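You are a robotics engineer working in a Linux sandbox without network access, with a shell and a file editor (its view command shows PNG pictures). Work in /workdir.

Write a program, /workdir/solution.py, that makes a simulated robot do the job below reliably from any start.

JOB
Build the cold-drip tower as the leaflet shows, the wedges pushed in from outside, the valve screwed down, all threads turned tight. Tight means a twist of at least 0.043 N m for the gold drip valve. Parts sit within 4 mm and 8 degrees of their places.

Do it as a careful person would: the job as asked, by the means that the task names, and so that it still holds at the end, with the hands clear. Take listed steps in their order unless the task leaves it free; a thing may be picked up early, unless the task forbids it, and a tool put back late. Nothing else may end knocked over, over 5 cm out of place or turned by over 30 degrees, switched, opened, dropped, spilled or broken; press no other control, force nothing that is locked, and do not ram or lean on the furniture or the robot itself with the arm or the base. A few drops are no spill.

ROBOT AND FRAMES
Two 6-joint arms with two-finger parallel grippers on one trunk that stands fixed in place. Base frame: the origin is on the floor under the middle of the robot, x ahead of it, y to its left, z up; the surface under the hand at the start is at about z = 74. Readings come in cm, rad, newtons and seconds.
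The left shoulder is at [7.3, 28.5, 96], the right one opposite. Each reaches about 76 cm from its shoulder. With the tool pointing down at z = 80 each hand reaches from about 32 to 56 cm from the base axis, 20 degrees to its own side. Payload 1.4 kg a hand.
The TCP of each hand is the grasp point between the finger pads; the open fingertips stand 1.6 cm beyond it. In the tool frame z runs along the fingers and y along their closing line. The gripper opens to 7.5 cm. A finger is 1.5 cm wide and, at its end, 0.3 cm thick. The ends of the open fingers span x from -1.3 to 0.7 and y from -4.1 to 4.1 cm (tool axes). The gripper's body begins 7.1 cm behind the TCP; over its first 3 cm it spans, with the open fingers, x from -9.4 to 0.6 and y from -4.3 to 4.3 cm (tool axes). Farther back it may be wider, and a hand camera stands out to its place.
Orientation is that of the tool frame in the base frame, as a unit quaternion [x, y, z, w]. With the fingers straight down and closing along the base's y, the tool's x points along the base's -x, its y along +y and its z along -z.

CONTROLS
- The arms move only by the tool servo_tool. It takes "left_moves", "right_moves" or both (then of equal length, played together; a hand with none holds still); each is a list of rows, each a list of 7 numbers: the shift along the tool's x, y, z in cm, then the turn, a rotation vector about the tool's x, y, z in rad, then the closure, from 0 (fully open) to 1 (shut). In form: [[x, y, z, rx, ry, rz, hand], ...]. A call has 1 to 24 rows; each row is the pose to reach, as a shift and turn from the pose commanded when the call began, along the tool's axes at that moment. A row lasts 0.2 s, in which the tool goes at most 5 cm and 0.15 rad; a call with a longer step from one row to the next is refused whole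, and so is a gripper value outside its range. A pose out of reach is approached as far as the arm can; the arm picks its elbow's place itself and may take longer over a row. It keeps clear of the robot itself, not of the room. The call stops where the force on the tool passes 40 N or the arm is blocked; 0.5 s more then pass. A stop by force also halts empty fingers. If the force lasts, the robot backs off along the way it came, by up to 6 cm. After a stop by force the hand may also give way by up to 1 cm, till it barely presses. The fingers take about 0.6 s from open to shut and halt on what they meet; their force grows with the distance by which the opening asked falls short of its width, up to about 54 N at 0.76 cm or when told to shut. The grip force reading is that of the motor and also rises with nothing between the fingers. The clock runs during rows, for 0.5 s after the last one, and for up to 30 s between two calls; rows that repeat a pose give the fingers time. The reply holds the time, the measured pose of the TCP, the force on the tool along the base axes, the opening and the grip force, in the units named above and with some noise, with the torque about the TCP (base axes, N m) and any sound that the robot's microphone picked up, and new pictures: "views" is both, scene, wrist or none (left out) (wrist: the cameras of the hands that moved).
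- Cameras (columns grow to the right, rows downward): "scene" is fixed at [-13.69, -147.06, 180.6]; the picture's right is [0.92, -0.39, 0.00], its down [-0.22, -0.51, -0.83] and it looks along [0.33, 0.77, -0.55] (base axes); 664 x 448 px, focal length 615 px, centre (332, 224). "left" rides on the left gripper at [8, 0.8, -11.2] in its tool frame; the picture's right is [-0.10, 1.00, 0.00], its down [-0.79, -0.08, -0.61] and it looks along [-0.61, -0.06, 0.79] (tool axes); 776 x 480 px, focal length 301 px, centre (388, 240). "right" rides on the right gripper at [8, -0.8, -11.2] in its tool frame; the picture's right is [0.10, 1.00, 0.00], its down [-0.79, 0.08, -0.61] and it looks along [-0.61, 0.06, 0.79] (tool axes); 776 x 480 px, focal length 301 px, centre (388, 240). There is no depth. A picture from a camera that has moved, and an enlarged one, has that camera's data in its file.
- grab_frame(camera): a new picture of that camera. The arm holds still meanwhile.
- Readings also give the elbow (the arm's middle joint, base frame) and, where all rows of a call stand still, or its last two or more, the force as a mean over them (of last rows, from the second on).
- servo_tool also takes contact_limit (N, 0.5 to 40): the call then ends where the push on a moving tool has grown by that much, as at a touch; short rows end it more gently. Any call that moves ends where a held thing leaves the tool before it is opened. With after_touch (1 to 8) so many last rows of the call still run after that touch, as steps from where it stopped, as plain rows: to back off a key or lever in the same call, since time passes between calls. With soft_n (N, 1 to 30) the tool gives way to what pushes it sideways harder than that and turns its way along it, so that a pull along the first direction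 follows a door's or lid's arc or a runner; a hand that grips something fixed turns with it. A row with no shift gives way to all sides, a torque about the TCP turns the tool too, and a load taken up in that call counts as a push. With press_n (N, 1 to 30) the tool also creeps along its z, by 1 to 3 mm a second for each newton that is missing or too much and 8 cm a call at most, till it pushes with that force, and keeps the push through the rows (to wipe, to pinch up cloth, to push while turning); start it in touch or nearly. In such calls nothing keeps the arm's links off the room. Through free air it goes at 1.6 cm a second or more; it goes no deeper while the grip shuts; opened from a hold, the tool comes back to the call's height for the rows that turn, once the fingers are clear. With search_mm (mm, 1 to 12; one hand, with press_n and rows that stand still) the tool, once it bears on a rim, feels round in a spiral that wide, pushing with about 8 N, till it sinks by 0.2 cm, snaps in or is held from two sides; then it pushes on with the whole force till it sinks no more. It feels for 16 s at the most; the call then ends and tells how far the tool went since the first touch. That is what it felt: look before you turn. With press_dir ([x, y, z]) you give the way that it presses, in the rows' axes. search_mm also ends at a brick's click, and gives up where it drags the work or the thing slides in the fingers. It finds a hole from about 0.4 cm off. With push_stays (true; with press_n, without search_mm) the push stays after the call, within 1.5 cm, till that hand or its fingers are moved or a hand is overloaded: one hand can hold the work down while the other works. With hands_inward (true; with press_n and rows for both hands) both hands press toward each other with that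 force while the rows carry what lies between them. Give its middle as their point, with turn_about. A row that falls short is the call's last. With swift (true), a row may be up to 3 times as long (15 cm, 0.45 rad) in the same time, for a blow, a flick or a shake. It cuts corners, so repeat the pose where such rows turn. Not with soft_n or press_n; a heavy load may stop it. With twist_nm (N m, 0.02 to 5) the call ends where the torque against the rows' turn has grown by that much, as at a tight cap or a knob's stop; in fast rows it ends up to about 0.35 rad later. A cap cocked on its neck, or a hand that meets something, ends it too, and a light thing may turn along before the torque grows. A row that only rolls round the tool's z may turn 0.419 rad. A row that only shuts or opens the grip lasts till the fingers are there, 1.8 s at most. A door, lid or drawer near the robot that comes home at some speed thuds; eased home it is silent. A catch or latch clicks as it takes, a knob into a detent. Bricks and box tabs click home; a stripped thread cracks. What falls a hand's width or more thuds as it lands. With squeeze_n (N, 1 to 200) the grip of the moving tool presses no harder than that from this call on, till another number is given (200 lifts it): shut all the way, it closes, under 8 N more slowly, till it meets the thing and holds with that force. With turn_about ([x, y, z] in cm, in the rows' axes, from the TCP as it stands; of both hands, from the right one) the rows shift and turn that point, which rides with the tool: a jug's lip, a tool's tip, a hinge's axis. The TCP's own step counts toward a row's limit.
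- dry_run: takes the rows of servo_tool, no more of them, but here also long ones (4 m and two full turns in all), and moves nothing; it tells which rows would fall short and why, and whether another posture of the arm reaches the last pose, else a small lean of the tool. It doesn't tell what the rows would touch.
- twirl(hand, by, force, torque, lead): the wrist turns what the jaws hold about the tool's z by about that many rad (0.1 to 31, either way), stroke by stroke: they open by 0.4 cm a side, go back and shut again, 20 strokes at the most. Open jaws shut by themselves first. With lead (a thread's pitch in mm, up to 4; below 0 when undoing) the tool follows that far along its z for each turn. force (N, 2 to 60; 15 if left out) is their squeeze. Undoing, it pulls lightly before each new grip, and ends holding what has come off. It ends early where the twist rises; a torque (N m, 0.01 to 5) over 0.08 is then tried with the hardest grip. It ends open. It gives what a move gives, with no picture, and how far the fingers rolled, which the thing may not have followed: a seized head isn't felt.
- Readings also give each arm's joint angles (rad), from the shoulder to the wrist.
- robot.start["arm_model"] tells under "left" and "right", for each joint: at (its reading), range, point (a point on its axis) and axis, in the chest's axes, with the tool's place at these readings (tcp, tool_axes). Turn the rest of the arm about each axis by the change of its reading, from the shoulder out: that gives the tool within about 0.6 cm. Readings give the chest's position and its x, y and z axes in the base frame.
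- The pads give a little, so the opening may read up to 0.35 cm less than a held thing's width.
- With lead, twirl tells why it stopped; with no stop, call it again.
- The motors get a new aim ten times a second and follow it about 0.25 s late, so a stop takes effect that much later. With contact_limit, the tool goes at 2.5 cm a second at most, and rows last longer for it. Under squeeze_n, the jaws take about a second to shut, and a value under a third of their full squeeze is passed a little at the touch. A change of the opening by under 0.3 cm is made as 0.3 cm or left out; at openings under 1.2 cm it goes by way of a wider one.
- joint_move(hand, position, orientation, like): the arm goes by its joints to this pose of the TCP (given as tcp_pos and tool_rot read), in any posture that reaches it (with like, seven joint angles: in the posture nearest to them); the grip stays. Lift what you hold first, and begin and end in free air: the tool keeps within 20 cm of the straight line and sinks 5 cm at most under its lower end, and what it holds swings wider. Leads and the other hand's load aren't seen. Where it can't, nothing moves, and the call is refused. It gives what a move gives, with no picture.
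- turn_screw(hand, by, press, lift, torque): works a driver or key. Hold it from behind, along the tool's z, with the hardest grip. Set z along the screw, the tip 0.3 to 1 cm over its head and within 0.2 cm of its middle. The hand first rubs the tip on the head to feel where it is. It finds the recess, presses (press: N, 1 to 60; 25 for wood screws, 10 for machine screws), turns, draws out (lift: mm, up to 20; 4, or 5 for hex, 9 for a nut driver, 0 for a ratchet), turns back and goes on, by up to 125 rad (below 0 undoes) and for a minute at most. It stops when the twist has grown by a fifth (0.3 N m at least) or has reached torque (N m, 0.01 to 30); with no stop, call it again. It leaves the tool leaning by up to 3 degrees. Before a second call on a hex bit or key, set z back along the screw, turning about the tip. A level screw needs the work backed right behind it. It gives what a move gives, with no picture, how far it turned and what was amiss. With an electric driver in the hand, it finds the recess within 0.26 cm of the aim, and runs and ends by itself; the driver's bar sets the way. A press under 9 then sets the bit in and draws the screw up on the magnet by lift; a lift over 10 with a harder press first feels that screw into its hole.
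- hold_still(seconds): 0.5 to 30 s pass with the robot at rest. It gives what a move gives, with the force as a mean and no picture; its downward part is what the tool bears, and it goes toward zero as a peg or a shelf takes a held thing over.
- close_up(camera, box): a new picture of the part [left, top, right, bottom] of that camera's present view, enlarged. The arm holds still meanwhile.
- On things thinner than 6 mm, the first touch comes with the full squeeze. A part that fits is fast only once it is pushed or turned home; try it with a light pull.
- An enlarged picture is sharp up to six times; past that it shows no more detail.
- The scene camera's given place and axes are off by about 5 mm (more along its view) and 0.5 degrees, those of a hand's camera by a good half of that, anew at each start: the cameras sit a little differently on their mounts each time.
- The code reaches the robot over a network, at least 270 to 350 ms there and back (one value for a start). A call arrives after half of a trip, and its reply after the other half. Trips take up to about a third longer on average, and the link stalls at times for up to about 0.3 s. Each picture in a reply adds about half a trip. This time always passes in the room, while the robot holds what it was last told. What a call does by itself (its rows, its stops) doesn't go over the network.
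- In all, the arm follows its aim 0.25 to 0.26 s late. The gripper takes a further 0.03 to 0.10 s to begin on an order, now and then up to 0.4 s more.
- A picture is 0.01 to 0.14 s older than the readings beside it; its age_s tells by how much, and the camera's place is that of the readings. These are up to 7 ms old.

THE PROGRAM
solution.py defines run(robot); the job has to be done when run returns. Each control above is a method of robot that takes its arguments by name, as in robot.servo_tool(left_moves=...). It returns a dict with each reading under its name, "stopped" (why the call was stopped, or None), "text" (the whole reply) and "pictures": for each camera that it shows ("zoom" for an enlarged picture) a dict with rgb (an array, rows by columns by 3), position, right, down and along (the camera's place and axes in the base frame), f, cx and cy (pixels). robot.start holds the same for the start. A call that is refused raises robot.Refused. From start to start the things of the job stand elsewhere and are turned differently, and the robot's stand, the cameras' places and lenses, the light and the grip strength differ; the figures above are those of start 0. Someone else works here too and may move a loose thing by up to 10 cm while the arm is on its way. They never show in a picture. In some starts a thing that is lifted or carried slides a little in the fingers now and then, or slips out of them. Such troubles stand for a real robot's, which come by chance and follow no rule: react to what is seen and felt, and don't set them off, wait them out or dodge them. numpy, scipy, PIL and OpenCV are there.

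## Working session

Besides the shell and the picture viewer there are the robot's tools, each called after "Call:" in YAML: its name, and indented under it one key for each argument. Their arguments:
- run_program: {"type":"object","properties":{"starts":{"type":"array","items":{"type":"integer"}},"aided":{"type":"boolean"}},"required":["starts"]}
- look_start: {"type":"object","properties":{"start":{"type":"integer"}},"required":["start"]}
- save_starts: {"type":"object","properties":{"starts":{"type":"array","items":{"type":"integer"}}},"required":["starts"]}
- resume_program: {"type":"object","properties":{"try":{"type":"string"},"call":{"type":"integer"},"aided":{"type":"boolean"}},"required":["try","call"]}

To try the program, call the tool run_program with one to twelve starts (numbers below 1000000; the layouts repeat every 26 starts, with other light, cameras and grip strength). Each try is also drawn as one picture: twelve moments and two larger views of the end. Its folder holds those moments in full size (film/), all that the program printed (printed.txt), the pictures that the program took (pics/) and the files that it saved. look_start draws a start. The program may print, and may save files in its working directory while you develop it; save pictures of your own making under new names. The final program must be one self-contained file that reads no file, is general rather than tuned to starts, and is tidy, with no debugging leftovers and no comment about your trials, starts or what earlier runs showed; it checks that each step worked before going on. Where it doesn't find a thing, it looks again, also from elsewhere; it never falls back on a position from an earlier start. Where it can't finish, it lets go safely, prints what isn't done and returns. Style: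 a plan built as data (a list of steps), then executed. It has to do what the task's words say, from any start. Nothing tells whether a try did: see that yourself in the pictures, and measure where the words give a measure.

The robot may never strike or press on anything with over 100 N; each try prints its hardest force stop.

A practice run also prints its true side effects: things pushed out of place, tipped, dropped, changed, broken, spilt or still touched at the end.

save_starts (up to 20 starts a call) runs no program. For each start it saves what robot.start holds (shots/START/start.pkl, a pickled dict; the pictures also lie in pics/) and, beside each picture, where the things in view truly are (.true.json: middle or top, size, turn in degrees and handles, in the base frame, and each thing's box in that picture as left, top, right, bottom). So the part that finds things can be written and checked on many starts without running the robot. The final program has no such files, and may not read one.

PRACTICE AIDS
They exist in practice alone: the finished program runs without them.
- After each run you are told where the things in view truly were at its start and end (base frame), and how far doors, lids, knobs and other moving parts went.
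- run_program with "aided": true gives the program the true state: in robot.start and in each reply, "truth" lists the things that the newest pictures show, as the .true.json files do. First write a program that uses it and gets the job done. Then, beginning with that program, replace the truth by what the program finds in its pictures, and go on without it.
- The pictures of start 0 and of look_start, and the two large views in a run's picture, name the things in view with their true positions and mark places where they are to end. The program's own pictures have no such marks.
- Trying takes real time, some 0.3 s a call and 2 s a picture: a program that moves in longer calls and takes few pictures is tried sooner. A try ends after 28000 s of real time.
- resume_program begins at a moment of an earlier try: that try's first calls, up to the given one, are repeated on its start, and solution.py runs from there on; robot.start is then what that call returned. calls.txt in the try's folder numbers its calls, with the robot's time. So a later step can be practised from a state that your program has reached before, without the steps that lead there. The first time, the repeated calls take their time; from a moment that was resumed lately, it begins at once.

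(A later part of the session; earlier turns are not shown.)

```bash
cd /workdir && cat src/00* src/10* src/15* src/20* 2>/dev/null
```

```text
"""Builds the cold-drip tower of the leaflet with two soft arms.

Every part has an edge model that is fitted to the pictures of the hand cameras.  The fits calibrate
the arms, find the parts and steer each part into its seat.  Lengths are in cm and angles in rad.
"""
import itertools
from collections import namedtuple

import cv2
import numpy as np
from scipy.spatial.transform import Rotation

cv2.setNumThreads(1)

TABLE = 74.0
X, Y, Z = np.eye(3)
DEG = np.pi / 180


# ---------------------------------------------------------------- geometry

def unit(v):
    return v / (np.linalg.norm(v, axis=-1, keepdims=True) + 1e-12)


def skew(v):
    return np.array([[0, -v[2], v[1]], [v[2], 0, -v[0]], [-v[1], v[0], 0.0]])


def cross(a, b):
    return a[..., [1, 2, 0]] * b[..., [2, 0, 1]] - a[..., [2, 0, 1]] * b[..., [1, 2, 0]]


def turn(vector):
    """The rotation matrix of a rotation vector."""
    return cv2.Rodrigues(np.asarray(vector, float))[0]


def turn_of(matrix):
    """The rotation vector of a rotation matrix."""
    axis = np.array([matrix[2, 1] - matrix[1, 2], matrix[0, 2] - matrix[2, 0], matrix[1, 0] - matrix[0, 1]]) / 2
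    sine, cosine = np.linalg.norm(axis), (matrix[0, 0] + matrix[1, 1] + matrix[2, 2] - 1) / 2
    if cosine < -0.99:
        return Rotation.from_matrix(matrix).as_rotvec()
    return axis * (np.arctan2(sine, cosine) / sine) if sine > 1e-12 else axis


def pose(position=(0, 0, 0), rotation=None):
    result = np.eye(4)
    result[:3, 3] = position
    if rotation is not None:
        result[:3, :3] = rotation
    return result


def flat_pose(x, y, yaw=0.0, z=TABLE):
    return pose((x, y, z), turn(Z * yaw))


def inverse(p):
    return pose(-p[:3, :3].T @ p[:3, 3], p[:3, :3].T)


def carry(p, points):
    return np.asarray(points, float) @ p[:3, :3].T + p[:3, 3]


def shifted(p, shift):
    return pose(p[:3, 3] + shift, p[:3, :3])


def nudged(p, step):
    """The pose shifted by step[:3] and turned about its origin by step[3:], in the outer axes."""
    return pose(p[:3, 3] + step[:3], turn(step[3:]) @ p[:3, :3])


def difference(goal, start):
    """The step that nudges start onto goal."""
    return np.concatenate([goal[:3, 3] - start[:3, 3], turn_of(goal[:3, :3] @ start[:3, :3].T)])


def about(point, vector):
    """The motion that turns by a rotation vector about a point."""
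    rotation = turn(vector)
    return pose(point - rotation @ point, rotation)


def yaw_of(p):
    return np.arctan2(p[1, 0], p[0, 0])


def lean_of(p):
    return np.arccos(np.clip(p[2, 2], -1, 1))


def wrap(angle, period=2 * np.pi):
    return (angle + period / 2) % period - period / 2


def swing(a, b):
    """The smallest rotation vector that takes direction a to direction b."""
    axis = cross(a, b)
    return unit(axis) * np.arctan2(np.linalg.norm(axis), a @ b)


def tool_axes(heading, tilt):
    """Fingers that close level and point down, then tilted toward the heading."""
    return turn(Z * heading) @ turn(-Y * tilt) @ np.diag([-1.0, 1.0, -1.0])


# ---------------------------------------------------------------- kinematics of an arm, from its shoulder

AXES = (2, 1, 1, 1, 0, 2)
LINKS = np.array([(0, 0, 0), (2.01, 0, 0), (0, 0, 26.4), (24.49, 0, 6.0), (0, 0, -7.38), (0, 0, 0)])
FLANGE = pose((-4.405, 0, -16.645), np.diag([-1.0, 1.0, -1.0]))
LOWEST = np.array([-2.5, -1.536, -1.536, -3.107, -1.536, -2.059])
HIGHEST = np.array([2.5, 2.059, 1.483, -0.035, 1.536, 2.059])


def chain(joints):
    """The frames of the six links and the tool, for each row of joint angles."""
    joints = np.reshape(joints, (-1, 6))
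    frames = np.tile(np.eye(4), (len(joints), 7, 1, 1))
    frames[:, :6, :3, 3], frames[:, 6] = LINKS, FLANGE
    cosine, sine = np.cos(joints), np.sin(joints)
    for i, axis in enumerate(AXES):
        a, b = (axis + 1) % 3, (axis + 2) % 3
        frames[:, i, a, a] = frames[:, i, b, b] = cosine[:, i]
        frames[:, i, b, a], frames[:, i, a, b] = sine[:, i], -sine[:, i]
    for i in range(1, 7):
        frames[:, i] = frames[:, i - 1] @ frames[:, i]
    return frames


def joints_for(tools):
    """The joint angles, elbow up, for tool poses; not numbers where a pose is beyond the arm's length."""
    wrist = tools @ inverse(FLANGE)
    bearing = np.arctan2(wrist[..., 1, 3], wrist[..., 0, 3])
    cosine, sine = np.cos(bearing)[..., None], np.sin(bearing)[..., None]
    onward = cosine * wrist[..., 0, :] + sine * wrist[..., 1, :]
    sideways = cosine * wrist[..., 1, :] - sine * wrist[..., 0, :]
    pitch = np.arctan2(onward[..., 2], wrist[..., 2, 2])
    out = onward[..., 3] - LINKS[4, 2] * np.sin(pitch) - LINKS[1, 0]
    up = wrist[..., 2, 3] - LINKS[4, 2] * np.cos(pitch)
    upper, lower, span = LINKS[2, 2], np.linalg.norm(LINKS[3]), np.hypot(out, up)
    with np.errstate(invalid='ignore'):
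        shoulder = np.arctan2(out, up) - np.arccos((upper ** 2 + span ** 2 - lower ** 2) / (2 * upper * span))
        elbow = np.arccos((span ** 2 - upper ** 2 - lower ** 2) / (2 * upper * lower)) - np.arctan2(LINKS[3, 0], LINKS[3, 2])
    return np.stack([bearing, shoulder, elbow, pitch - shoulder - elbow, -np.arcsin(np.clip(sideways[..., 2], -1, 1)),
                     np.arctan2(sideways[..., 0], sideways[..., 1])], -1)


def jacobian(frames, point):
    """The nudge of the tool, about a point, for each joint's turn."""
    axes = frames[range(6), :3, AXES]
    return np.hstack([cross(axes, point - frames[:6, :3, 3]), axes]).T


def read_joints(reply, side):
    sign = 1 if side == 'right' else -1
    raw = np.array(reply[side + '_joint angles'])[[0, 1, 3, 4, 5, 6]]
    return (raw - np.pi / 2 * np.array([0, 0, 1, 1, 1, 0])) * (sign, 1, 1, 1, -sign, -sign)


# ---------------------------------------------------------------- models of the things

class Shape:
    """A solid of boxes and one profile turned about z, with the edges that a camera can see on it."""
    SPACING = 0.08

    def __init__(self, boxes=(), profile=(), lines=(), rings=(), clear=False):
        self.boxes = np.array(boxes, float).reshape(-1, 3, 2)
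        self.profile = np.array(profile, float).reshape(-1, 2)
        self.clear = clear
        self.round = not len(self.boxes)
        points, tangents = [], []
        for a, b in np.array(lines, float).reshape(-1, 2, 3):
            count = max(2, int(np.linalg.norm(b - a) / self.SPACING) - 1)
            points.append(a + np.outer(np.arange(1, count + 1) / (count + 1), b - a))
            tangents.append(np.tile(unit(b - a), (count, 1)))
        for radius, height in rings:
            a = np.linspace(0, 2 * np.pi, int(2 * np.pi * radius / self.SPACING), endpoint=False)
            points.append(np.column_stack([radius * np.cos(a), radius * np.sin(a), 0 * a + height]))
            tangents.append(np.column_stack([-np.sin(a), np.cos(a), 0 * a]))
        self.points, self.tangents = np.vstack(points), np.vstack(tangents)
        self.labels = np.concatenate([np.full(len(p), i) for i, p in enumerate(points)])
        self.walls = np.hstack([self.profile, np.roll(self.profile, -1, axis=0)])
        self.walls = self.walls[self.walls[:, 0] + self.walls[:, 2] > 0]
        low, high = self.points.min(0), self.points.max(0)
        if self.round:
            high = np.array([*[self.profile[:, 0].max()] * 2, self.profile[:, 1].max()])
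            low = np.array([-high[0], -high[0], self.profile[:, 1].min()])
        self.low, self.high = low, high
        self.middle, self.radius = (low + high) / 2, np.linalg.norm(high - low) / 2
        self.corners = np.array(list(itertools.product(*zip(low, high))))
        self.drums = np.array([(max(r0, r1), z0, z1) for r0, z0, r1, z1 in self.walls if z1 > z0 and self.round]).reshape(-1, 3)
        self.hull = self.points[::9]
        if self.round:
            a = np.arange(12) * np.pi / 6
            self.hull = np.vstack([np.column_stack([r * np.cos(a), r * np.sin(a), 0 * a + z]) for r, *ends in self.drums for z in ends])

    def distance(self, points):
        """How far points (in the shape's frame) lie outside the solid, with turned parts taken as filled."""
        if self.round:
            radius, low, high = self.drums.T
            beyond = np.stack([np.hypot(points[:, :1], points[:, 1:2]) - radius,
                               np.abs(points[:, 2:] - (low + high) / 2) - (high - low) / 2], -1)
        else:
            beyond = np.abs(points[:, None] - self.boxes.mean(2)) - (self.boxes[..., 1] - self.boxes[..., 0]) / 2
        return (np.sqrt((np.maximum(beyond, 0) ** 2).sum(2)) + np.minimum(beyond.max(2), 0)).min(1)

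    def outline(self, eye):
        """Points and tangents of the lines along which the outer turned walls end, seen from the eye."""
        points, tangents = [np.zeros((0, 3))], [np.zeros((0, 3))]
        reach, bearing = np.hypot(eye[0], eye[1]) + 1e-9, np.arctan2(eye[1], eye[0])
        for r0, z0, r1, z1 in self.walls if self.round else ():
            count = int(np.hypot(r1 - r0, z1 - z0) / self.SPACING) - 1
            if z1 <= z0 or count < 3:
                continue
            cosine = (r0 + (r1 - r0) * (eye[2] - z0) / (z1 - z0)) / reach
            for side in (-1, 1) if abs(cosine) < 0.9 else ():
                a = bearing + side * np.arccos(cosine)
                start, end = (np.array([r * np.cos(a), r * np.sin(a), z]) for r, z in ((r0, z0), (r1, z1)))
                points.append(start + np.outer(np.arange(1, count + 1) / (count + 1), end - start))
                tangents.append(np.tile(unit(end - start), (count, 1)))
        return np.vstack(points), np.vstack(tangents)

    def hides(self, points, eye):
        """Which of the points (in the shape's frame) the solid hides from the eye."""
        hidden = np.zeros(len(points), bool)
        if self.clear:
            return hidden
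        ray = unit(eye - points) + 1e-9
        length = np.linalg.norm(eye - points, axis=1)[:, None]
        if len(self.boxes):
            ends = (self.boxes[None] - points[:, None, :, None]) / ray[:, None, :, None]
            near = np.minimum(ends[..., 0], ends[..., 1]).max(2)
            far = np.maximum(ends[..., 0], ends[..., 1]).min(2)
            hidden |= (np.minimum(far, length) - np.maximum(near, 0) > 0.06).any(1)
        if len(self.walls):
            r0, z0, r1, z1 = self.walls.T
            (px, py, pz), (dx, dy, dz) = points.T[:, :, None], ray.T[:, :, None]
            level = z0 == z1
            t = (z0[level] - pz) / dz
            radius = np.hypot(px + t * dx, py + t * dy)
            hidden |= ((t > 0.06) & (t < length) & ((radius - r0[level]) * (radius - r1[level]) < 0)).any(1)
            r0, z0, r1, z1 = self.walls[~level].T
            slope = (r1 - r0) / (z1 - z0)
            radius = r0 + slope * (pz - z0)
            a = dx ** 2 + dy ** 2 - (slope * dz) ** 2 + 1e-12
            b = px * dx + py * dy - radius * slope * dz
            root = b ** 2 - a * (px ** 2 + py ** 2 - radius ** 2)
            for sign in (-1, 1):
                t = (sign * np.sqrt(np.abs(root)) - b) / a
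                z = pz + t * dz
                hidden |= ((root > 1e-3) & (t > 0.06) & (t < length) & ((z - z0) * (z - z1) < 0)).any(1)
        return hidden


def loop(points):
    return list(zip(points, points[1:] + points[:1]))


def frame_lines(x0, x1, y, z):
    return loop([(x0, -y, z), (x1, -y, z), (x1, y, z), (x0, y, z)])


def post_lines(x0, x1, y, z0, z1):
    return [((x, side, z0), (x, side, z1)) for x in (x0, x1) for side in (-y, y)]


def box_lines(x0, x1, y, z0, z1):
    return frame_lines(x0, x1, y, z0) + frame_lines(x0, x1, y, z1) + post_lines(x0, x1, y, z0, z1)


def box(x0, x1, y, z0, z1):
    return (x0, x1), (-y, y), (z0, z1)


SLOT_AT = 7.2
SLOT_HALF = 0.675


def board(x, y, height, slot, slot_floor, hole, hole_floor):
    """A board with two slots and a round hole; floors at zero let them go right through."""
    inner, outer = SLOT_AT - SLOT_HALF, SLOT_AT + SLOT_HALF
    boxes = [((-x, x), (max(slot, hole), y), (0, height)), ((-x, x), (-y, -max(slot, hole)), (0, height))]
    lines = box_lines(-x, x, y, 0, height)
    for side in (-1, 1):
        boxes += [box(*sorted((side * hole, side * inner)), y, 0, height), box(*sorted((side * outer, side * x)), y, 0, height)]
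        boxes += [((side * SLOT_AT - 1, side * SLOT_AT + 1), sorted((s * slot, s * y)), (0, height)) for s in (-1, 1)]
        lines += frame_lines(side * inner, side * outer, slot, height) + frame_lines(side * inner, side * outer, slot, slot_floor)
    if hole_floor:
        boxes += [box(-x, x, y, 0, slot_floor), box(-hole, hole, y, 0, hole_floor)]
    wall = min(hole * 1.42, y)
    profile = [(hole, hole_floor), (wall, hole_floor), (wall, height), (hole, height)]
    return Shape(boxes, profile, lines, [(hole, height), (hole, hole_floor)])


def upright():
    t, chamfer = 0.6, 0.2
    stages = [(1.5, 0.0, 1.6), (2.5, 1.6, LOWER_SHOULDER), (1.8, LOWER_SHOULDER, UPPER_SHOULDER), (1.1, UPPER_SHOULDER, 23.8)]
    lines = post_lines(-t, t, 1.5, chamfer, 1.6) + frame_lines(-t + chamfer, t - chamfer, 1.5 - chamfer, 0)
    lines += post_lines(-t, t, 2.5, 1.6, LOWER_SHOULDER) + frame_lines(-t, t, 2.5, 1.6)
    lines += post_lines(-t, t, 1.8, LOWER_SHOULDER, UPPER_SHOULDER - chamfer) + post_lines(-t, t, 1.1, UPPER_SHOULDER, 23.8 - chamfer)
    lines += frame_lines(-t + chamfer, t - chamfer, 1.1 - chamfer, 23.8)
    for side in (-1, 1):
        lines += [((-t, side * 2.5, LOWER_SHOULDER), (t, side * 2.5, LOWER_SHOULDER))]
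        lines += [((x, side * 1.8, LOWER_SHOULDER), (x, side * 2.5, LOWER_SHOULDER)) for x in (-t, t)]
        lines += [((chamfer - t, side * (1.8 - chamfer), UPPER_SHOULDER), (t - chamfer, side * (1.8 - chamfer), UPPER_SHOULDER))]
        lines += loop([(side * t, y, z) for y, z in ((-0.44, 21.88), (0.44, 21.88), (0.44, 22.76), (-0.44, 22.76))])
    boxes = [box(-t, t, y, z0, z1 - chamfer * (z1 > 20)) for y, z0, z1 in stages]
    boxes[0] = box(-t, t, 1.5, chamfer, 1.6)
    return Shape(boxes + [box(chamfer - t, t - chamfer, 1.1 - chamfer, 0, 23.8)], lines=lines)


def wedge():
    head, pin, half, high, tip = 1.8, 2.6, 0.38, 0.72, 0.22
    plan = [(0, -half), (pin - 0.6, -half), (pin, -tip), (pin, tip), (pin - 0.6, half), (0, half)]
    lines = box_lines(0.03 - head, -0.03, 0.77, 0.03, 1.77)
    for z in (0, high):
        lines += loop([(x, y, z) for x, y in plan])[:-1]
    lines += [((pin, y, 0), (pin, y, high)) for y in (-tip, tip)]
    return Shape([box(0.03 - head, -0.03, 0.77, 0.03, 1.77), box(0, pin - 0.6, half, 0, high), box(0, pin, tip, 0, high)], lines=lines)


def shelf_rest():
    rails = [((-8.0, 8.0), (y - 0.6, y + 0.6), (0, 1.2)) for y in (-4.5, 4.5)]
    lines = [np.add(line, (0, y, 0)) for y in (-4.5, 4.5) for line in box_lines(-8.0, 8.0, 0.6, 0, 1.2)]
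    return Shape(rails + [box(-1.2, 1.2, 3.9, 0, 0.4)], lines=lines + [((x, -3.9, 0.4), (x, 3.9, 0.4)) for x in (-1.2, 1.2)])


def turned(profile, marked, clear=False):
    """A turned part; marked lists the corners of its profile that show as rings."""
    return Shape(profile=profile, rings=[profile[i] for i in marked], clear=clear)


def glass(height):
    return [(0, 0), (1.8, 0), (2.03, 2.6), (2.65, 2.6), (2.8, 2.8), (2.8, height), (2.55, height), (2.55, 2.95), (1.78, 2.9),
            (1.62, 0.4), (0, 0.4)]


LOWER_SHOULDER, UPPER_SHOULDER = 11.2, 20.7
SHAPES = {
    'base': board(10.5, 5.5, 2.0, 1.575, 0.4, 3.02, 1.4),
    'upright': upright(),
    'short shelf': board(9.0, 2.9, 1.2, 1.875, 0, 2.18, 0),
    'long shelf': board(10.5, 2.9, 1.2, 1.175, 0, 2.18, 0),
    'wedge': wedge(),
    'dish': turned([(0, 0), (2.9, 0), (2.9, 1.45), (2.72, 1.45), (2.72, 0.25), (0, 0.25)], (1, 2, 3, 4)),
    'carafe': turned([(0, 0), (2.35, 0), (2.5, 0.2), (2.5, 4.0), (2.3, 4.7), (1.7, 5.4), (1.7, 6.2), (1.5, 6.2), (1.5, 5.4),
                      (2.3, 4.0), (2.3, 0.4), (0, 0.4)], (1, 5, 6, 7, 10), clear=True),
    'collar': turned([(1.0, 0), (1.3, 0), (1.35, 0.8), (2.4, 0.9), (2.4, 1.9), (2.3, 1.9), (1.0, 1.1)], (0, 1, 3, 4, 6)),
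    'brewing glass': turned(glass(5.3), (1, 3, 5, 6, 8, 9), clear=True),
    'basket': turned([(0, 0), (1.6, 0), (1.6, 2.8), (2.2, 2.8), (2.45, 3.1), (2.45, 3.8), (2.8, 3.8), (2.8, 4.7), (2.68, 4.7),
                      (2.68, 4.0), (2.3, 4.0), (2.3, 3.3), (1.48, 2.9), (1.48, 0.15), (0, 0.15)], (1, 3, 6, 8, 9, 10, 11, 12, 13)),
    'spreader': turned([(0, 0), (2.45, 0), (2.45, 0.3), (0.6, 0.3), (0.6, 0.8), (0.78, 0.9), (0.78, 1.8), (0.6, 2.0), (0, 2.0)], (1, 2)),
    'blue glass': turned(glass(7.5), (1, 3, 5, 6), clear=True),
    'lid': turned([(0.48, 0), (2.4, 0), (2.45, 0.7), (2.8, 0.7), (2.8, 1.7), (0.48, 1.7)], (1, 3, 4, 5)),
    'valve': turned([(0, 0), (0.12, 0), (0.3, 0.7), (0.3, 6.9), (0.9, 6.9), (0.9, 7.4), (1.3, 7.5), (1.3, 8.8), (1.2, 8.9), (0, 8.9)],
                    (4, 6, 8)),
    'rack': Shape([box(-7.5, 7.5, 4.0, 0, 2.0)], lines=box_lines(-7.5, 7.5, 4.0, 0, 2.0)),
    'rest': shelf_rest(),
    'leaflet': Shape([box(0, 0.3, 21.0, 0, 29.7)], lines=loop([(0, -21.0, 0), (0, 21.0, 0), (0, 21.0, 29.7), (0, -21.0, 29.7)])),
    'stand': Shape([box(-2.8, 2.8, 2.8, 0, 1.0), box(-1.25, 1.25, 1.25, 1.0, 8.2)], rings=[(0.42, 8.2)],
                   lines=box_lines(-2.8, 2.8, 2.8, 0, 1.0) + box_lines(-1.25, 1.25, 1.25, 1.0, 8.2)),
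}
```

```bash
cd /workdir && cat src/30* src/35* src/40*
```

```text
# ---------------------------------------------------------------- fitting a model to a picture

Fit = namedtuple('Fit', 'pose information support count')
Fit.__doc__ = "A fitted pose, how well the picture fixes it, and the share of its count edge points that were found."


class View:
    """A picture, the pose of its camera, and the solids that may stand in the line of sight."""

    def __init__(self, picture, camera):
        self.rgb, self.camera = picture['rgb'], camera
        self.focal, self.centre = picture['f'], np.array([picture['cx'], picture['cy']]) - 0.5
        self.size = np.array(self.rgb.shape[1::-1])
        self.mask = np.zeros(self.rgb.shape[:2], np.uint8)
        self.solids, self.balls = [], np.zeros((0, 4))
        self.levels = {}

    def level(self, scale):
        """The picture with evened-out noise, reduced by a power of two."""
        if scale not in self.levels:
            if scale == 1:
                self.levels[1] = cv2.GaussianBlur(16 * np.sqrt(self.rgb + np.float32(8)), (0, 0), 0.7)
            else:
                self.levels[scale] = cv2.pyrDown(self.level(scale // 2))
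        return self.levels[scale]

    def project(self, points):
        """Pixels and depths of points."""
        local = (points - self.camera[:3, 3]) @ self.camera[:3, :3]
        depth = np.maximum(local[..., 2], 1e-3)
        return self.centre + self.focal * local[..., :2] / depth[..., None], depth

    def on_level(self, pixels, height):
        """Where the rays of these pixels meet a level plane."""
        flat = (np.asarray(pixels, float) - self.centre) / self.focal
        rays = np.concatenate([flat, np.ones_like(flat[..., :1])], -1) @ self.camera[:3, :3].T
        return self.camera[:3, 3] + rays * (height - self.camera[2, 3]) / np.minimum(rays[..., 2:], -1e-3)

    def shows(self, pixels, margin=4):
        inside = ((pixels >= margin) & (pixels < self.size - margin)).all(-1)
        index = np.clip(pixels, 0, self.size - 1).astype(int)
        return inside & (self.mask[index[..., 1], index[..., 0]] == 0)

    def edges(self, shape, where, gap=4.0, most=320):
        """Visible edge points of a shape with their tangents, in its frame, about gap pixels apart."""
        eye = carry(inverse(where), self.camera[:3, 3])
        points, tangents = map(np.vstack, zip((shape.points, shape.tangents), shape.outline(eye)))
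        shown = np.flatnonzero(self.shows(self.project(carry(where, points))[0]))
        apart = shape.SPACING * self.focal / np.linalg.norm(eye - shape.middle)
        shown = shown[::max(1, int(gap / apart), len(shown) // (2 * most))]
        points, tangents = points[shown], tangents[shown]
        keep = ~shape.hides(points, eye) & (np.abs((unit(points - eye) * tangents).sum(1)) < 0.96)
        outer = carry(where, points)
        rays = unit(outer - self.camera[:3, 3])
        for other, there in self.solids:
            offset = carry(there, other.middle) - self.camera[:3, 3]
            near = keep & (offset @ offset - (rays @ offset) ** 2 < other.radius ** 2)
            if near.any():
                back = inverse(there)
                keep[near] = ~other.hides(carry(back, outer[near]), carry(back, self.camera[:3, 3]))
        offsets = self.balls[:, :3] - self.camera[:3, 3]
        along = rays @ offsets.T
        within = self.balls[:, 3] ** 2 - (offsets ** 2).sum(1) + along ** 2
        length = np.linalg.norm(outer - self.camera[:3, 3], axis=1)[:, None]
        keep &= ~((within > 0) & (along > 0) & (along - np.sqrt(np.abs(within)) < length)).any(1)
        return points[keep], tangents[keep]

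    def cover(self, points, mask):
        """Marks the hull of points in a mask."""
        pixels, depth = self.project(points)
        if depth.min() > 0.5:
            cv2.fillConvexPoly(mask, cv2.convexHull(np.clip(pixels, -2e4, 2e4).astype(np.int32)), 1)

    def normals(self, where, points, tangents):
        """Pixels of edge points, the edges' normals in the picture, and how a nudge moves them along these."""
        outer = carry(where, points)
        pixels, depth = self.project(outer)
        along = unit(self.project(outer + 0.01 * tangents @ where[:3, :3].T)[0] - pixels)
        normal = along[:, ::-1] * (-1, 1)
        flat = (pixels - self.centre) / self.focal
        pull = np.column_stack([normal, -(normal * flat).sum(1)]) @ self.camera[:3, :3].T * (self.focal / depth)[:, None]
        return pixels, normal, np.hstack([pull, cross(outer - where[:3, 3], pull)])

    def steps(self, pixels, normal, reach, scale):
        """How sharply the colour changes across each edge, pixel by pixel within reach of it."""
        across = np.arange(-reach - 2, reach + 3)[None, :, None] * normal[:, None] + pixels[:, None] / scale
        along = (normal[:, ::-1] * (-1.5, 1.5))[:, None]
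        places = np.vstack([across - along, across, across + along]).astype(np.float32)
        colours = cv2.remap(self.level(scale), places, None, cv2.INTER_LINEAR, borderMode=cv2.BORDER_REPLICATE)
        colours = colours.reshape(3, len(pixels), -1, 3).mean(0)
        return np.sqrt(((colours[:, 2:] - colours[:, :-2]) ** 2).mean(2)) / 2


def nearest_edges(steps, spread):
    """For each row of steps, the offset and the strength of the likeliest edge."""
    middle, before, after = steps[:, 1:-1], steps[:, :-2], steps[:, 2:]
    offsets = np.arange(middle.shape[1]) - middle.shape[1] // 2
    peaks = (middle >= before) & (middle > after)
    merit = peaks * np.maximum(middle - 0.5, 0) / (middle + 4) * np.exp(-0.5 * (offsets / spread) ** 2)
    rows, best = np.arange(len(steps)), merit.argmax(1)
    a, b, c = before[rows, best], middle[rows, best], after[rows, best]
    return offsets[best] + np.clip(0.5 * (a - c) / np.minimum(a - 2 * b + c, -1e-6), -0.5, 0.5), b * (merit[rows, best] > 0)


def fit_pose(view, shape, start, prior, slack=0.3, centre=None):
    """Fits a shape to a view from a start that is within slack of the truth.

    prior is the information about the pose, which holds around centre (the start if left out)."""
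    where, centre = start, start if centre is None else centre
    pixels_per_cm = view.focal / np.linalg.norm(carry(start, shape.middle) - view.camera[:3, 3])
    spread = max(slack * pixels_per_cm, 2.0)
    for spread in np.geomspace(spread, 1.3, 3 + int(2 * np.log2(spread / 1.3))):
        scale = 2 ** int(np.clip(np.log2(spread / 2.5), 0, 3))
        points, tangents = view.edges(shape, where, gap=max(4.0, 2.0 * scale))
        if len(points) < 10:
            return Fit(start, np.zeros((6, 6)), 0.0, 0)
        pixels, normal, slope = view.normals(where, points, tangents)
        offset, strength = nearest_edges(view.steps(pixels, normal, int(2 * spread / scale) + 1, scale), spread / scale)
        offset, step = offset * scale, np.zeros(6)
        trust = np.minimum(strength / 3, 1) * min(1.0, 25 / len(points)) / ((0.35 * spread) ** 2 + (0.025 * pixels_per_cm) ** 2)
        away = difference(centre, where)
        for width in (1.5, 0.8, 0.5, 0.5):
            weight = trust / (1 + ((offset - slope @ step) / (width * spread)) ** 2) ** 2
            information = slope.T @ (slope * weight[:, None])
            step = np.linalg.solve(information + prior, slope.T @ (weight * offset) + prior @ away)
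        where = nudged(where, step)
    found = (np.abs(offset - slope @ step) < max(1.0, 0.035 * pixels_per_cm)) & (strength > 1.0)
    return Fit(where, information, found.mean(), len(points))


def edge_maps(view, scale):
    """For eight directions of an edge's normal, how strong such an edge is at or near each pixel."""
    key = 'edges', scale
    if key not in view.levels:
        image = view.level(scale)
        gx, gy = cv2.Sobel(image, cv2.CV_32F, 1, 0) / 8, cv2.Sobel(image, cv2.CV_32F, 0, 1) / 8
        xx, xy, yy = (cv2.GaussianBlur(cv2.transform(p, np.full((1, 3), 1 / 3)), (0, 0), 0.7) for p in (gx * gx, gx * gy, gy * gy))
        maps = []
        for a in np.arange(8) * np.pi / 8:
            contrast = np.sqrt(np.maximum((xx - yy) * np.float32(np.cos(2 * a)) + xy * np.float32(2 * np.sin(2 * a)) - 0.7 * (xx + yy), 0) / 0.3)
            maps.append(cv2.GaussianBlur(contrast / (contrast + 2), (0, 0), 0.8))
        view.levels[key] = (np.array(maps) * 255).astype(np.uint8)
    return view.levels[key]


def match(view, shape, where, shifts, scale, maps=None):
    """How well the shape's edges meet the picture's, for each shift of its pose."""
    points, tangents = view.edges(shape, where, gap=3.0 * scale, most=90)
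    if len(points) < 10:
        return np.zeros(len(shifts))
    normal = view.normals(where, points, tangents)[1]
    bins = np.round(np.arctan2(normal[:, 1], normal[:, 0]) * 8 / np.pi).astype(int) % 8
    maps = edge_maps(view, scale) if maps is None else maps
    index = view.project(carry(where, points)[None] + shifts[:, None])[0] / scale + 0.5
    columns, rows = (np.clip(index[..., i], 0, maps.shape[2 - i] - 1).astype(int) for i in (0, 1))
    return maps[bins, rows, columns].mean(1) / 255


def search(view, shape, start, prior, reach, yaws=(0.0,), tries=2):
    """Looks for a shape within reach of a start pose, across the line of sight, and fits it."""
    ray = carry(start, shape.middle) - view.camera[:3, 3]
    pixel = np.linalg.norm(ray) / view.focal
    scale = 2 ** int(np.clip(np.log2(reach / pixel / 7), 0, np.clip(np.log2(shape.radius / pixel / 12), 0, 3)))
    sideways = unit(cross(ray, Z) + 1e-3 * X)
    onward = cross(Z, sideways) / max(abs(unit(ray)[2]), 0.4) if abs(unit(ray)[2]) > 0.3 else unit(cross(sideways, ray))
    grid = np.arange(-int(reach / pixel / scale), int(reach / pixel / scale) + 1, max(1, int(reach / pixel / scale / 14))) * pixel * scale
    shifts = (grid[:, None, None] * sideways + grid[None, :, None] * onward).reshape(-1, 3)
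    starts = [about(carry(start, shape.middle), Z * yaw) @ start for yaw in yaws]
    scores = np.array([match(view, shape, s, shifts, scale) for s in starts])
    fits = []
    for _ in range(tries):
        i, j = np.unravel_index(scores.argmax(), scores.shape)
        fits.append(fit_pose(view, shape, shifted(starts[i], shifts[j]), prior, 2.0 * pixel * scale, start))
        scores[max(i - 1, 0):i + 2, np.linalg.norm(shifts - shifts[j], axis=1) < 3 * pixel * scale] = 0
    return max(fits, key=lambda f: f.support)


# ---------------------------------------------------------------- finding things on the table

Kind = namedtuple('Kind', 'count tint turns')
Kind.__doc__ = "How many there are, their tint (warm 1, plain 0, blue -1), and how often they look the same in a full turn."
KINDS = {
    'leaflet': Kind(1, None, 1), 'base': Kind(1, 1, 2), 'long shelf': Kind(1, 1, 2), 'short shelf': Kind(1, 1, 2),
    'upright': Kind(2, 1, 2), 'rack': Kind(1, 1, 2), 'rest': Kind(1, 1, 2), 'stand': Kind(1, 1, 4),
    'blue glass': Kind(1, -1, 0), 'lid': Kind(1, 1, 0), 'dish': Kind(1, None, 0), 'basket': Kind(1, 0, 0),
    'valve': Kind(1, 1, 1), 'wedge': Kind(2, 1, 1), 'collar': Kind(1, 0, 0), 'spreader': Kind(1, 0, 0),
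    'brewing glass': Kind(1, 0, 0), 'carafe': Kind(1, 0, 0),
}
LOOK_ALIKE = (('long shelf', 'short shelf'), ('lid', 'dish', 'basket', 'collar', 'spreader', 'brewing glass', 'carafe'))
TABLE_LOW, TABLE_HIGH = np.array([15, -80]), np.array([88, 66])


def resting(kind, x, y, yaw):
    """The pose of a thing that lies in its usual way with its middle over a spot."""
    lean, height = {'valve': (81.5 * DEG, 0.12), 'leaflet': (0.55, 0), 'upright': (0, 0.4),
                    'short shelf': (0, 0.7), 'long shelf': (0, 0.7)}.get(kind, (0, 0))
    rotation = turn(Z * yaw) @ turn(Y * lean)
    return pose((*((x, y) - (rotation @ SHAPES[kind].middle)[:2]), TABLE + height), rotation)


def resting_doubt(kind, where, shift=1.0, yaw=0.2):
    """How far a thing that rests on the table may be from its usual pose."""
    rise, lean = {'valve': (0.05, 0.01), 'leaflet': (0.1, 0.05), 'upright': (0.03, 0.006), 'short shelf': (0.6, 0.1),
                  'long shelf': (0.6, 0.1)}.get(kind, (0.01, 0.002))
    pivot = where[:3, :3] @ SHAPES[kind].middle * (1, 1, 0)
    return doubt(shift, lean, rise, yaw if KINDS[kind].turns else 1e-3, pivot)


def tints(view):
    """For each pixel of the halved picture: 1 if it is warm, -1 if it is blue, else 0."""
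    if 'tints' not in view.levels:
        red, green, blue = cv2.split(view.level(2) ** 2)
        warmth = (red - blue) / (red + green + blue)
        warmth -= np.median(np.append(warmth[np.abs(warmth) < 0.06], 0))
        view.levels['tints'] = np.sign(warmth) * (np.abs(warmth) > 0.055)
    return view.levels['tints']


def sightings(view, kind, taken, most=3):
    """The likeliest poses of a thing in a view, by its edges and tint; taken marks what is explained already."""
    shape, (_, tint, turns) = SHAPES[kind], KINDS[kind]
    height = carry(resting(kind, 0, 0, 0), shape.middle)[2]
    sizes = np.sort(shape.high - shape.low)
    steps = int(np.hypot(*(np.abs(resting(kind, 0, 0, 0)[:2, :3]) @ (shape.high - shape.low))) * 3.2 / max(turns, 1)) + 6
    yaws = np.arange(-2, 3) * 0.06 if kind == 'leaflet' else np.arange(steps) * 2 * np.pi / turns / steps if turns else [0.0]
    pixels = np.mgrid[0:view.size[1]:2, 0:view.size[0]:2][::-1].transpose(1, 2, 0)
    spots = view.on_level(pixels, height)
    pixel = np.linalg.norm(spots - view.camera[:3, 3], axis=2) / view.focal
    open_ = ((spots[..., :2] > TABLE_LOW) & (spots[..., :2] < TABLE_HIGH)).all(2) & (taken[::2, ::2] == 0) & (pixel < sizes[1] / 7)
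    if not open_.any():
        return []
    window = (max(int(sizes[1] / np.median(pixel[open_]) / 2), 1),) * 2
    if tint is not None:
        open_ &= cv2.blur(np.float32(tints(view) == tint), window) > (0.2 if tint else 0.6)
    open_ &= cv2.blur(edge_maps(view, 2).max(0), window) > 35
    scales = 2 ** np.clip(np.log2(np.clip(shape.radius / 11, 0.3, 1.0) / pixel), 0, 3).astype(int)
    open_ &= (pixels % scales[..., None] == 0).all(2)
    cells = np.column_stack([scales[open_], np.floor(unit(spots[open_] - view.camera[:3, 3])[:, :2] * 3.5)])
    found, maps = [], {}
    for cell in np.unique(cells, axis=0):
        there, scale = spots[open_][(cells == cell).all(1)], int(cell[0])
        if scale not in maps:
            maps[scale] = np.where(cv2.copyMakeBorder(taken[::scale, ::scale][1:-1, 1:-1], 1, 1, 1, 1, cv2.BORDER_CONSTANT, value=1),
                                   np.uint8(50), edge_maps(view, scale))
        middle = there[np.linalg.norm(there - there.mean(0), axis=1).argmin()]
        scores = np.array([match(view, shape, resting(kind, *middle[:2], yaw), there - middle, scale, maps[scale]) for yaw in yaws])
        found += zip(scores.max(0), there[:, 0], there[:, 1], np.take(yaws, scores.argmax(0)))
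    found, result = np.array(found).reshape(-1, 4), []
    while len(found) and len(result) < most:
        best = found[found[:, 0].argmax()]
        result.append(resting(kind, *best[1:]))
        found = found[np.linalg.norm(found[:, 1:3] - best[1:3], axis=1) > min(sizes[1], 3.0)]
    return result


# ---------------------------------------------------------------- what is known, and how well

class Trouble(Exception):
    """Something did not go as planned."""


def doubt(shift, angle, rise=None, yaw=None, pivot=(0, 0, 0)):
    """The covariance of a pose with these deviations, for turns about a pivot that is offset from its origin."""
    rise, yaw = shift if rise is None else rise, angle if yaw is None else yaw
    lever = np.eye(6)
    lever[:3, 3:] = skew(pivot)
    return lever @ np.diag(np.array([shift, shift, rise, angle, angle, yaw]) ** 2) @ lever.T


class Belief:
    """A Kalman filter over the errors of all nodes; each node owns a slice of the covariance."""

    def __init__(self):
        self.covariance, self.nodes = np.zeros((0, 0)), []

    def add(self, node, covariance):
        part = slice(len(self.covariance), len(self.covariance) + len(covariance))
        self.covariance = np.pad(self.covariance, (0, len(covariance)))
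        self.covariance[part, part] = covariance
        self.nodes.append(node)
        return part

    def replace(self, part, slope, noise):
        """The errors of one part become slope times all errors, plus noise."""
        rows = slope @ self.covariance
        self.covariance[part], self.covariance[:, part] = rows, rows.T
        self.covariance[part, part] = rows @ slope.T + noise

    def update(self, slope, information, pull):
        """Takes in a measurement of slope times the errors; pull is its information times its surprise."""
        shared = self.covariance @ slope.T
        gain = shared @ np.linalg.inv(np.eye(len(pull)) + information @ slope @ shared)
        step = gain @ pull
        self.covariance -= gain @ information @ shared.T
        self.covariance = (self.covariance + self.covariance.T) / 2 + np.diag((0.04 * step) ** 2)
        for node in self.nodes:
            node.correct(step[node.part])


class Node:
    """A frame whose pose in its parent, or in the room, is estimated."""

    def __init__(self, belief, parent, local, covariance):
        self.belief, self.parent, self.local = belief, parent, local
        self.part = belief.add(self, covariance)

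    @property
    def outer(self):
        return self.parent.pose if self.parent else np.eye(4)

    @property
    def pose(self):
        return self.outer @ self.local

    def own_slope(self, point):
        slope = np.kron(np.eye(2), self.outer[:3, :3])
        slope[:3, 3:] = skew(self.pose[:3, 3] - point) @ slope[3:, 3:]
        return slope

    def slope(self, point):
        """How this frame is nudged, about a point in the room, by each error of the belief."""
        slope = self.parent.slope(point) if self.parent else np.zeros((6, len(self.belief.covariance)))
        slope[:, self.part] += self.own_slope(point)
        return slope

    def doubt_from(self, other, point):
        """The covariance of this frame's pose as seen from another, about a point."""
        slope = self.slope(point) - other.slope(point)
        return slope @ self.belief.covariance @ slope.T

    def correct(self, step):
        self.local = nudged(self.local, step)

    def loosen(self, covariance):
        """Adds doubt that is given in the room's axes."""
        axes = np.kron(np.eye(2), self.outer[:3, :3])
        self.belief.covariance[self.part, self.part] += axes.T @ covariance @ axes

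    def attach(self, parent):
        """From now on the frame rides with another parent."""
        here = self.pose
        slope = self.slope(here[:3, 3]) - (parent.slope(here[:3, 3]) if parent else 0)
        self.parent = parent
        self.local = inverse(self.outer) @ here
        self.belief.replace(self.part, np.kron(np.eye(2), self.outer[:3, :3]).T @ slope, 0)

    def put(self, parent, where, covariance):
        """Forgets the frame's past and sets it at a pose in the room."""
        self.parent = parent
        self.local = inverse(self.outer) @ where
        self.belief.replace(self.part, np.zeros((6, len(self.belief.covariance))), 0)
        self.loosen(covariance)
```

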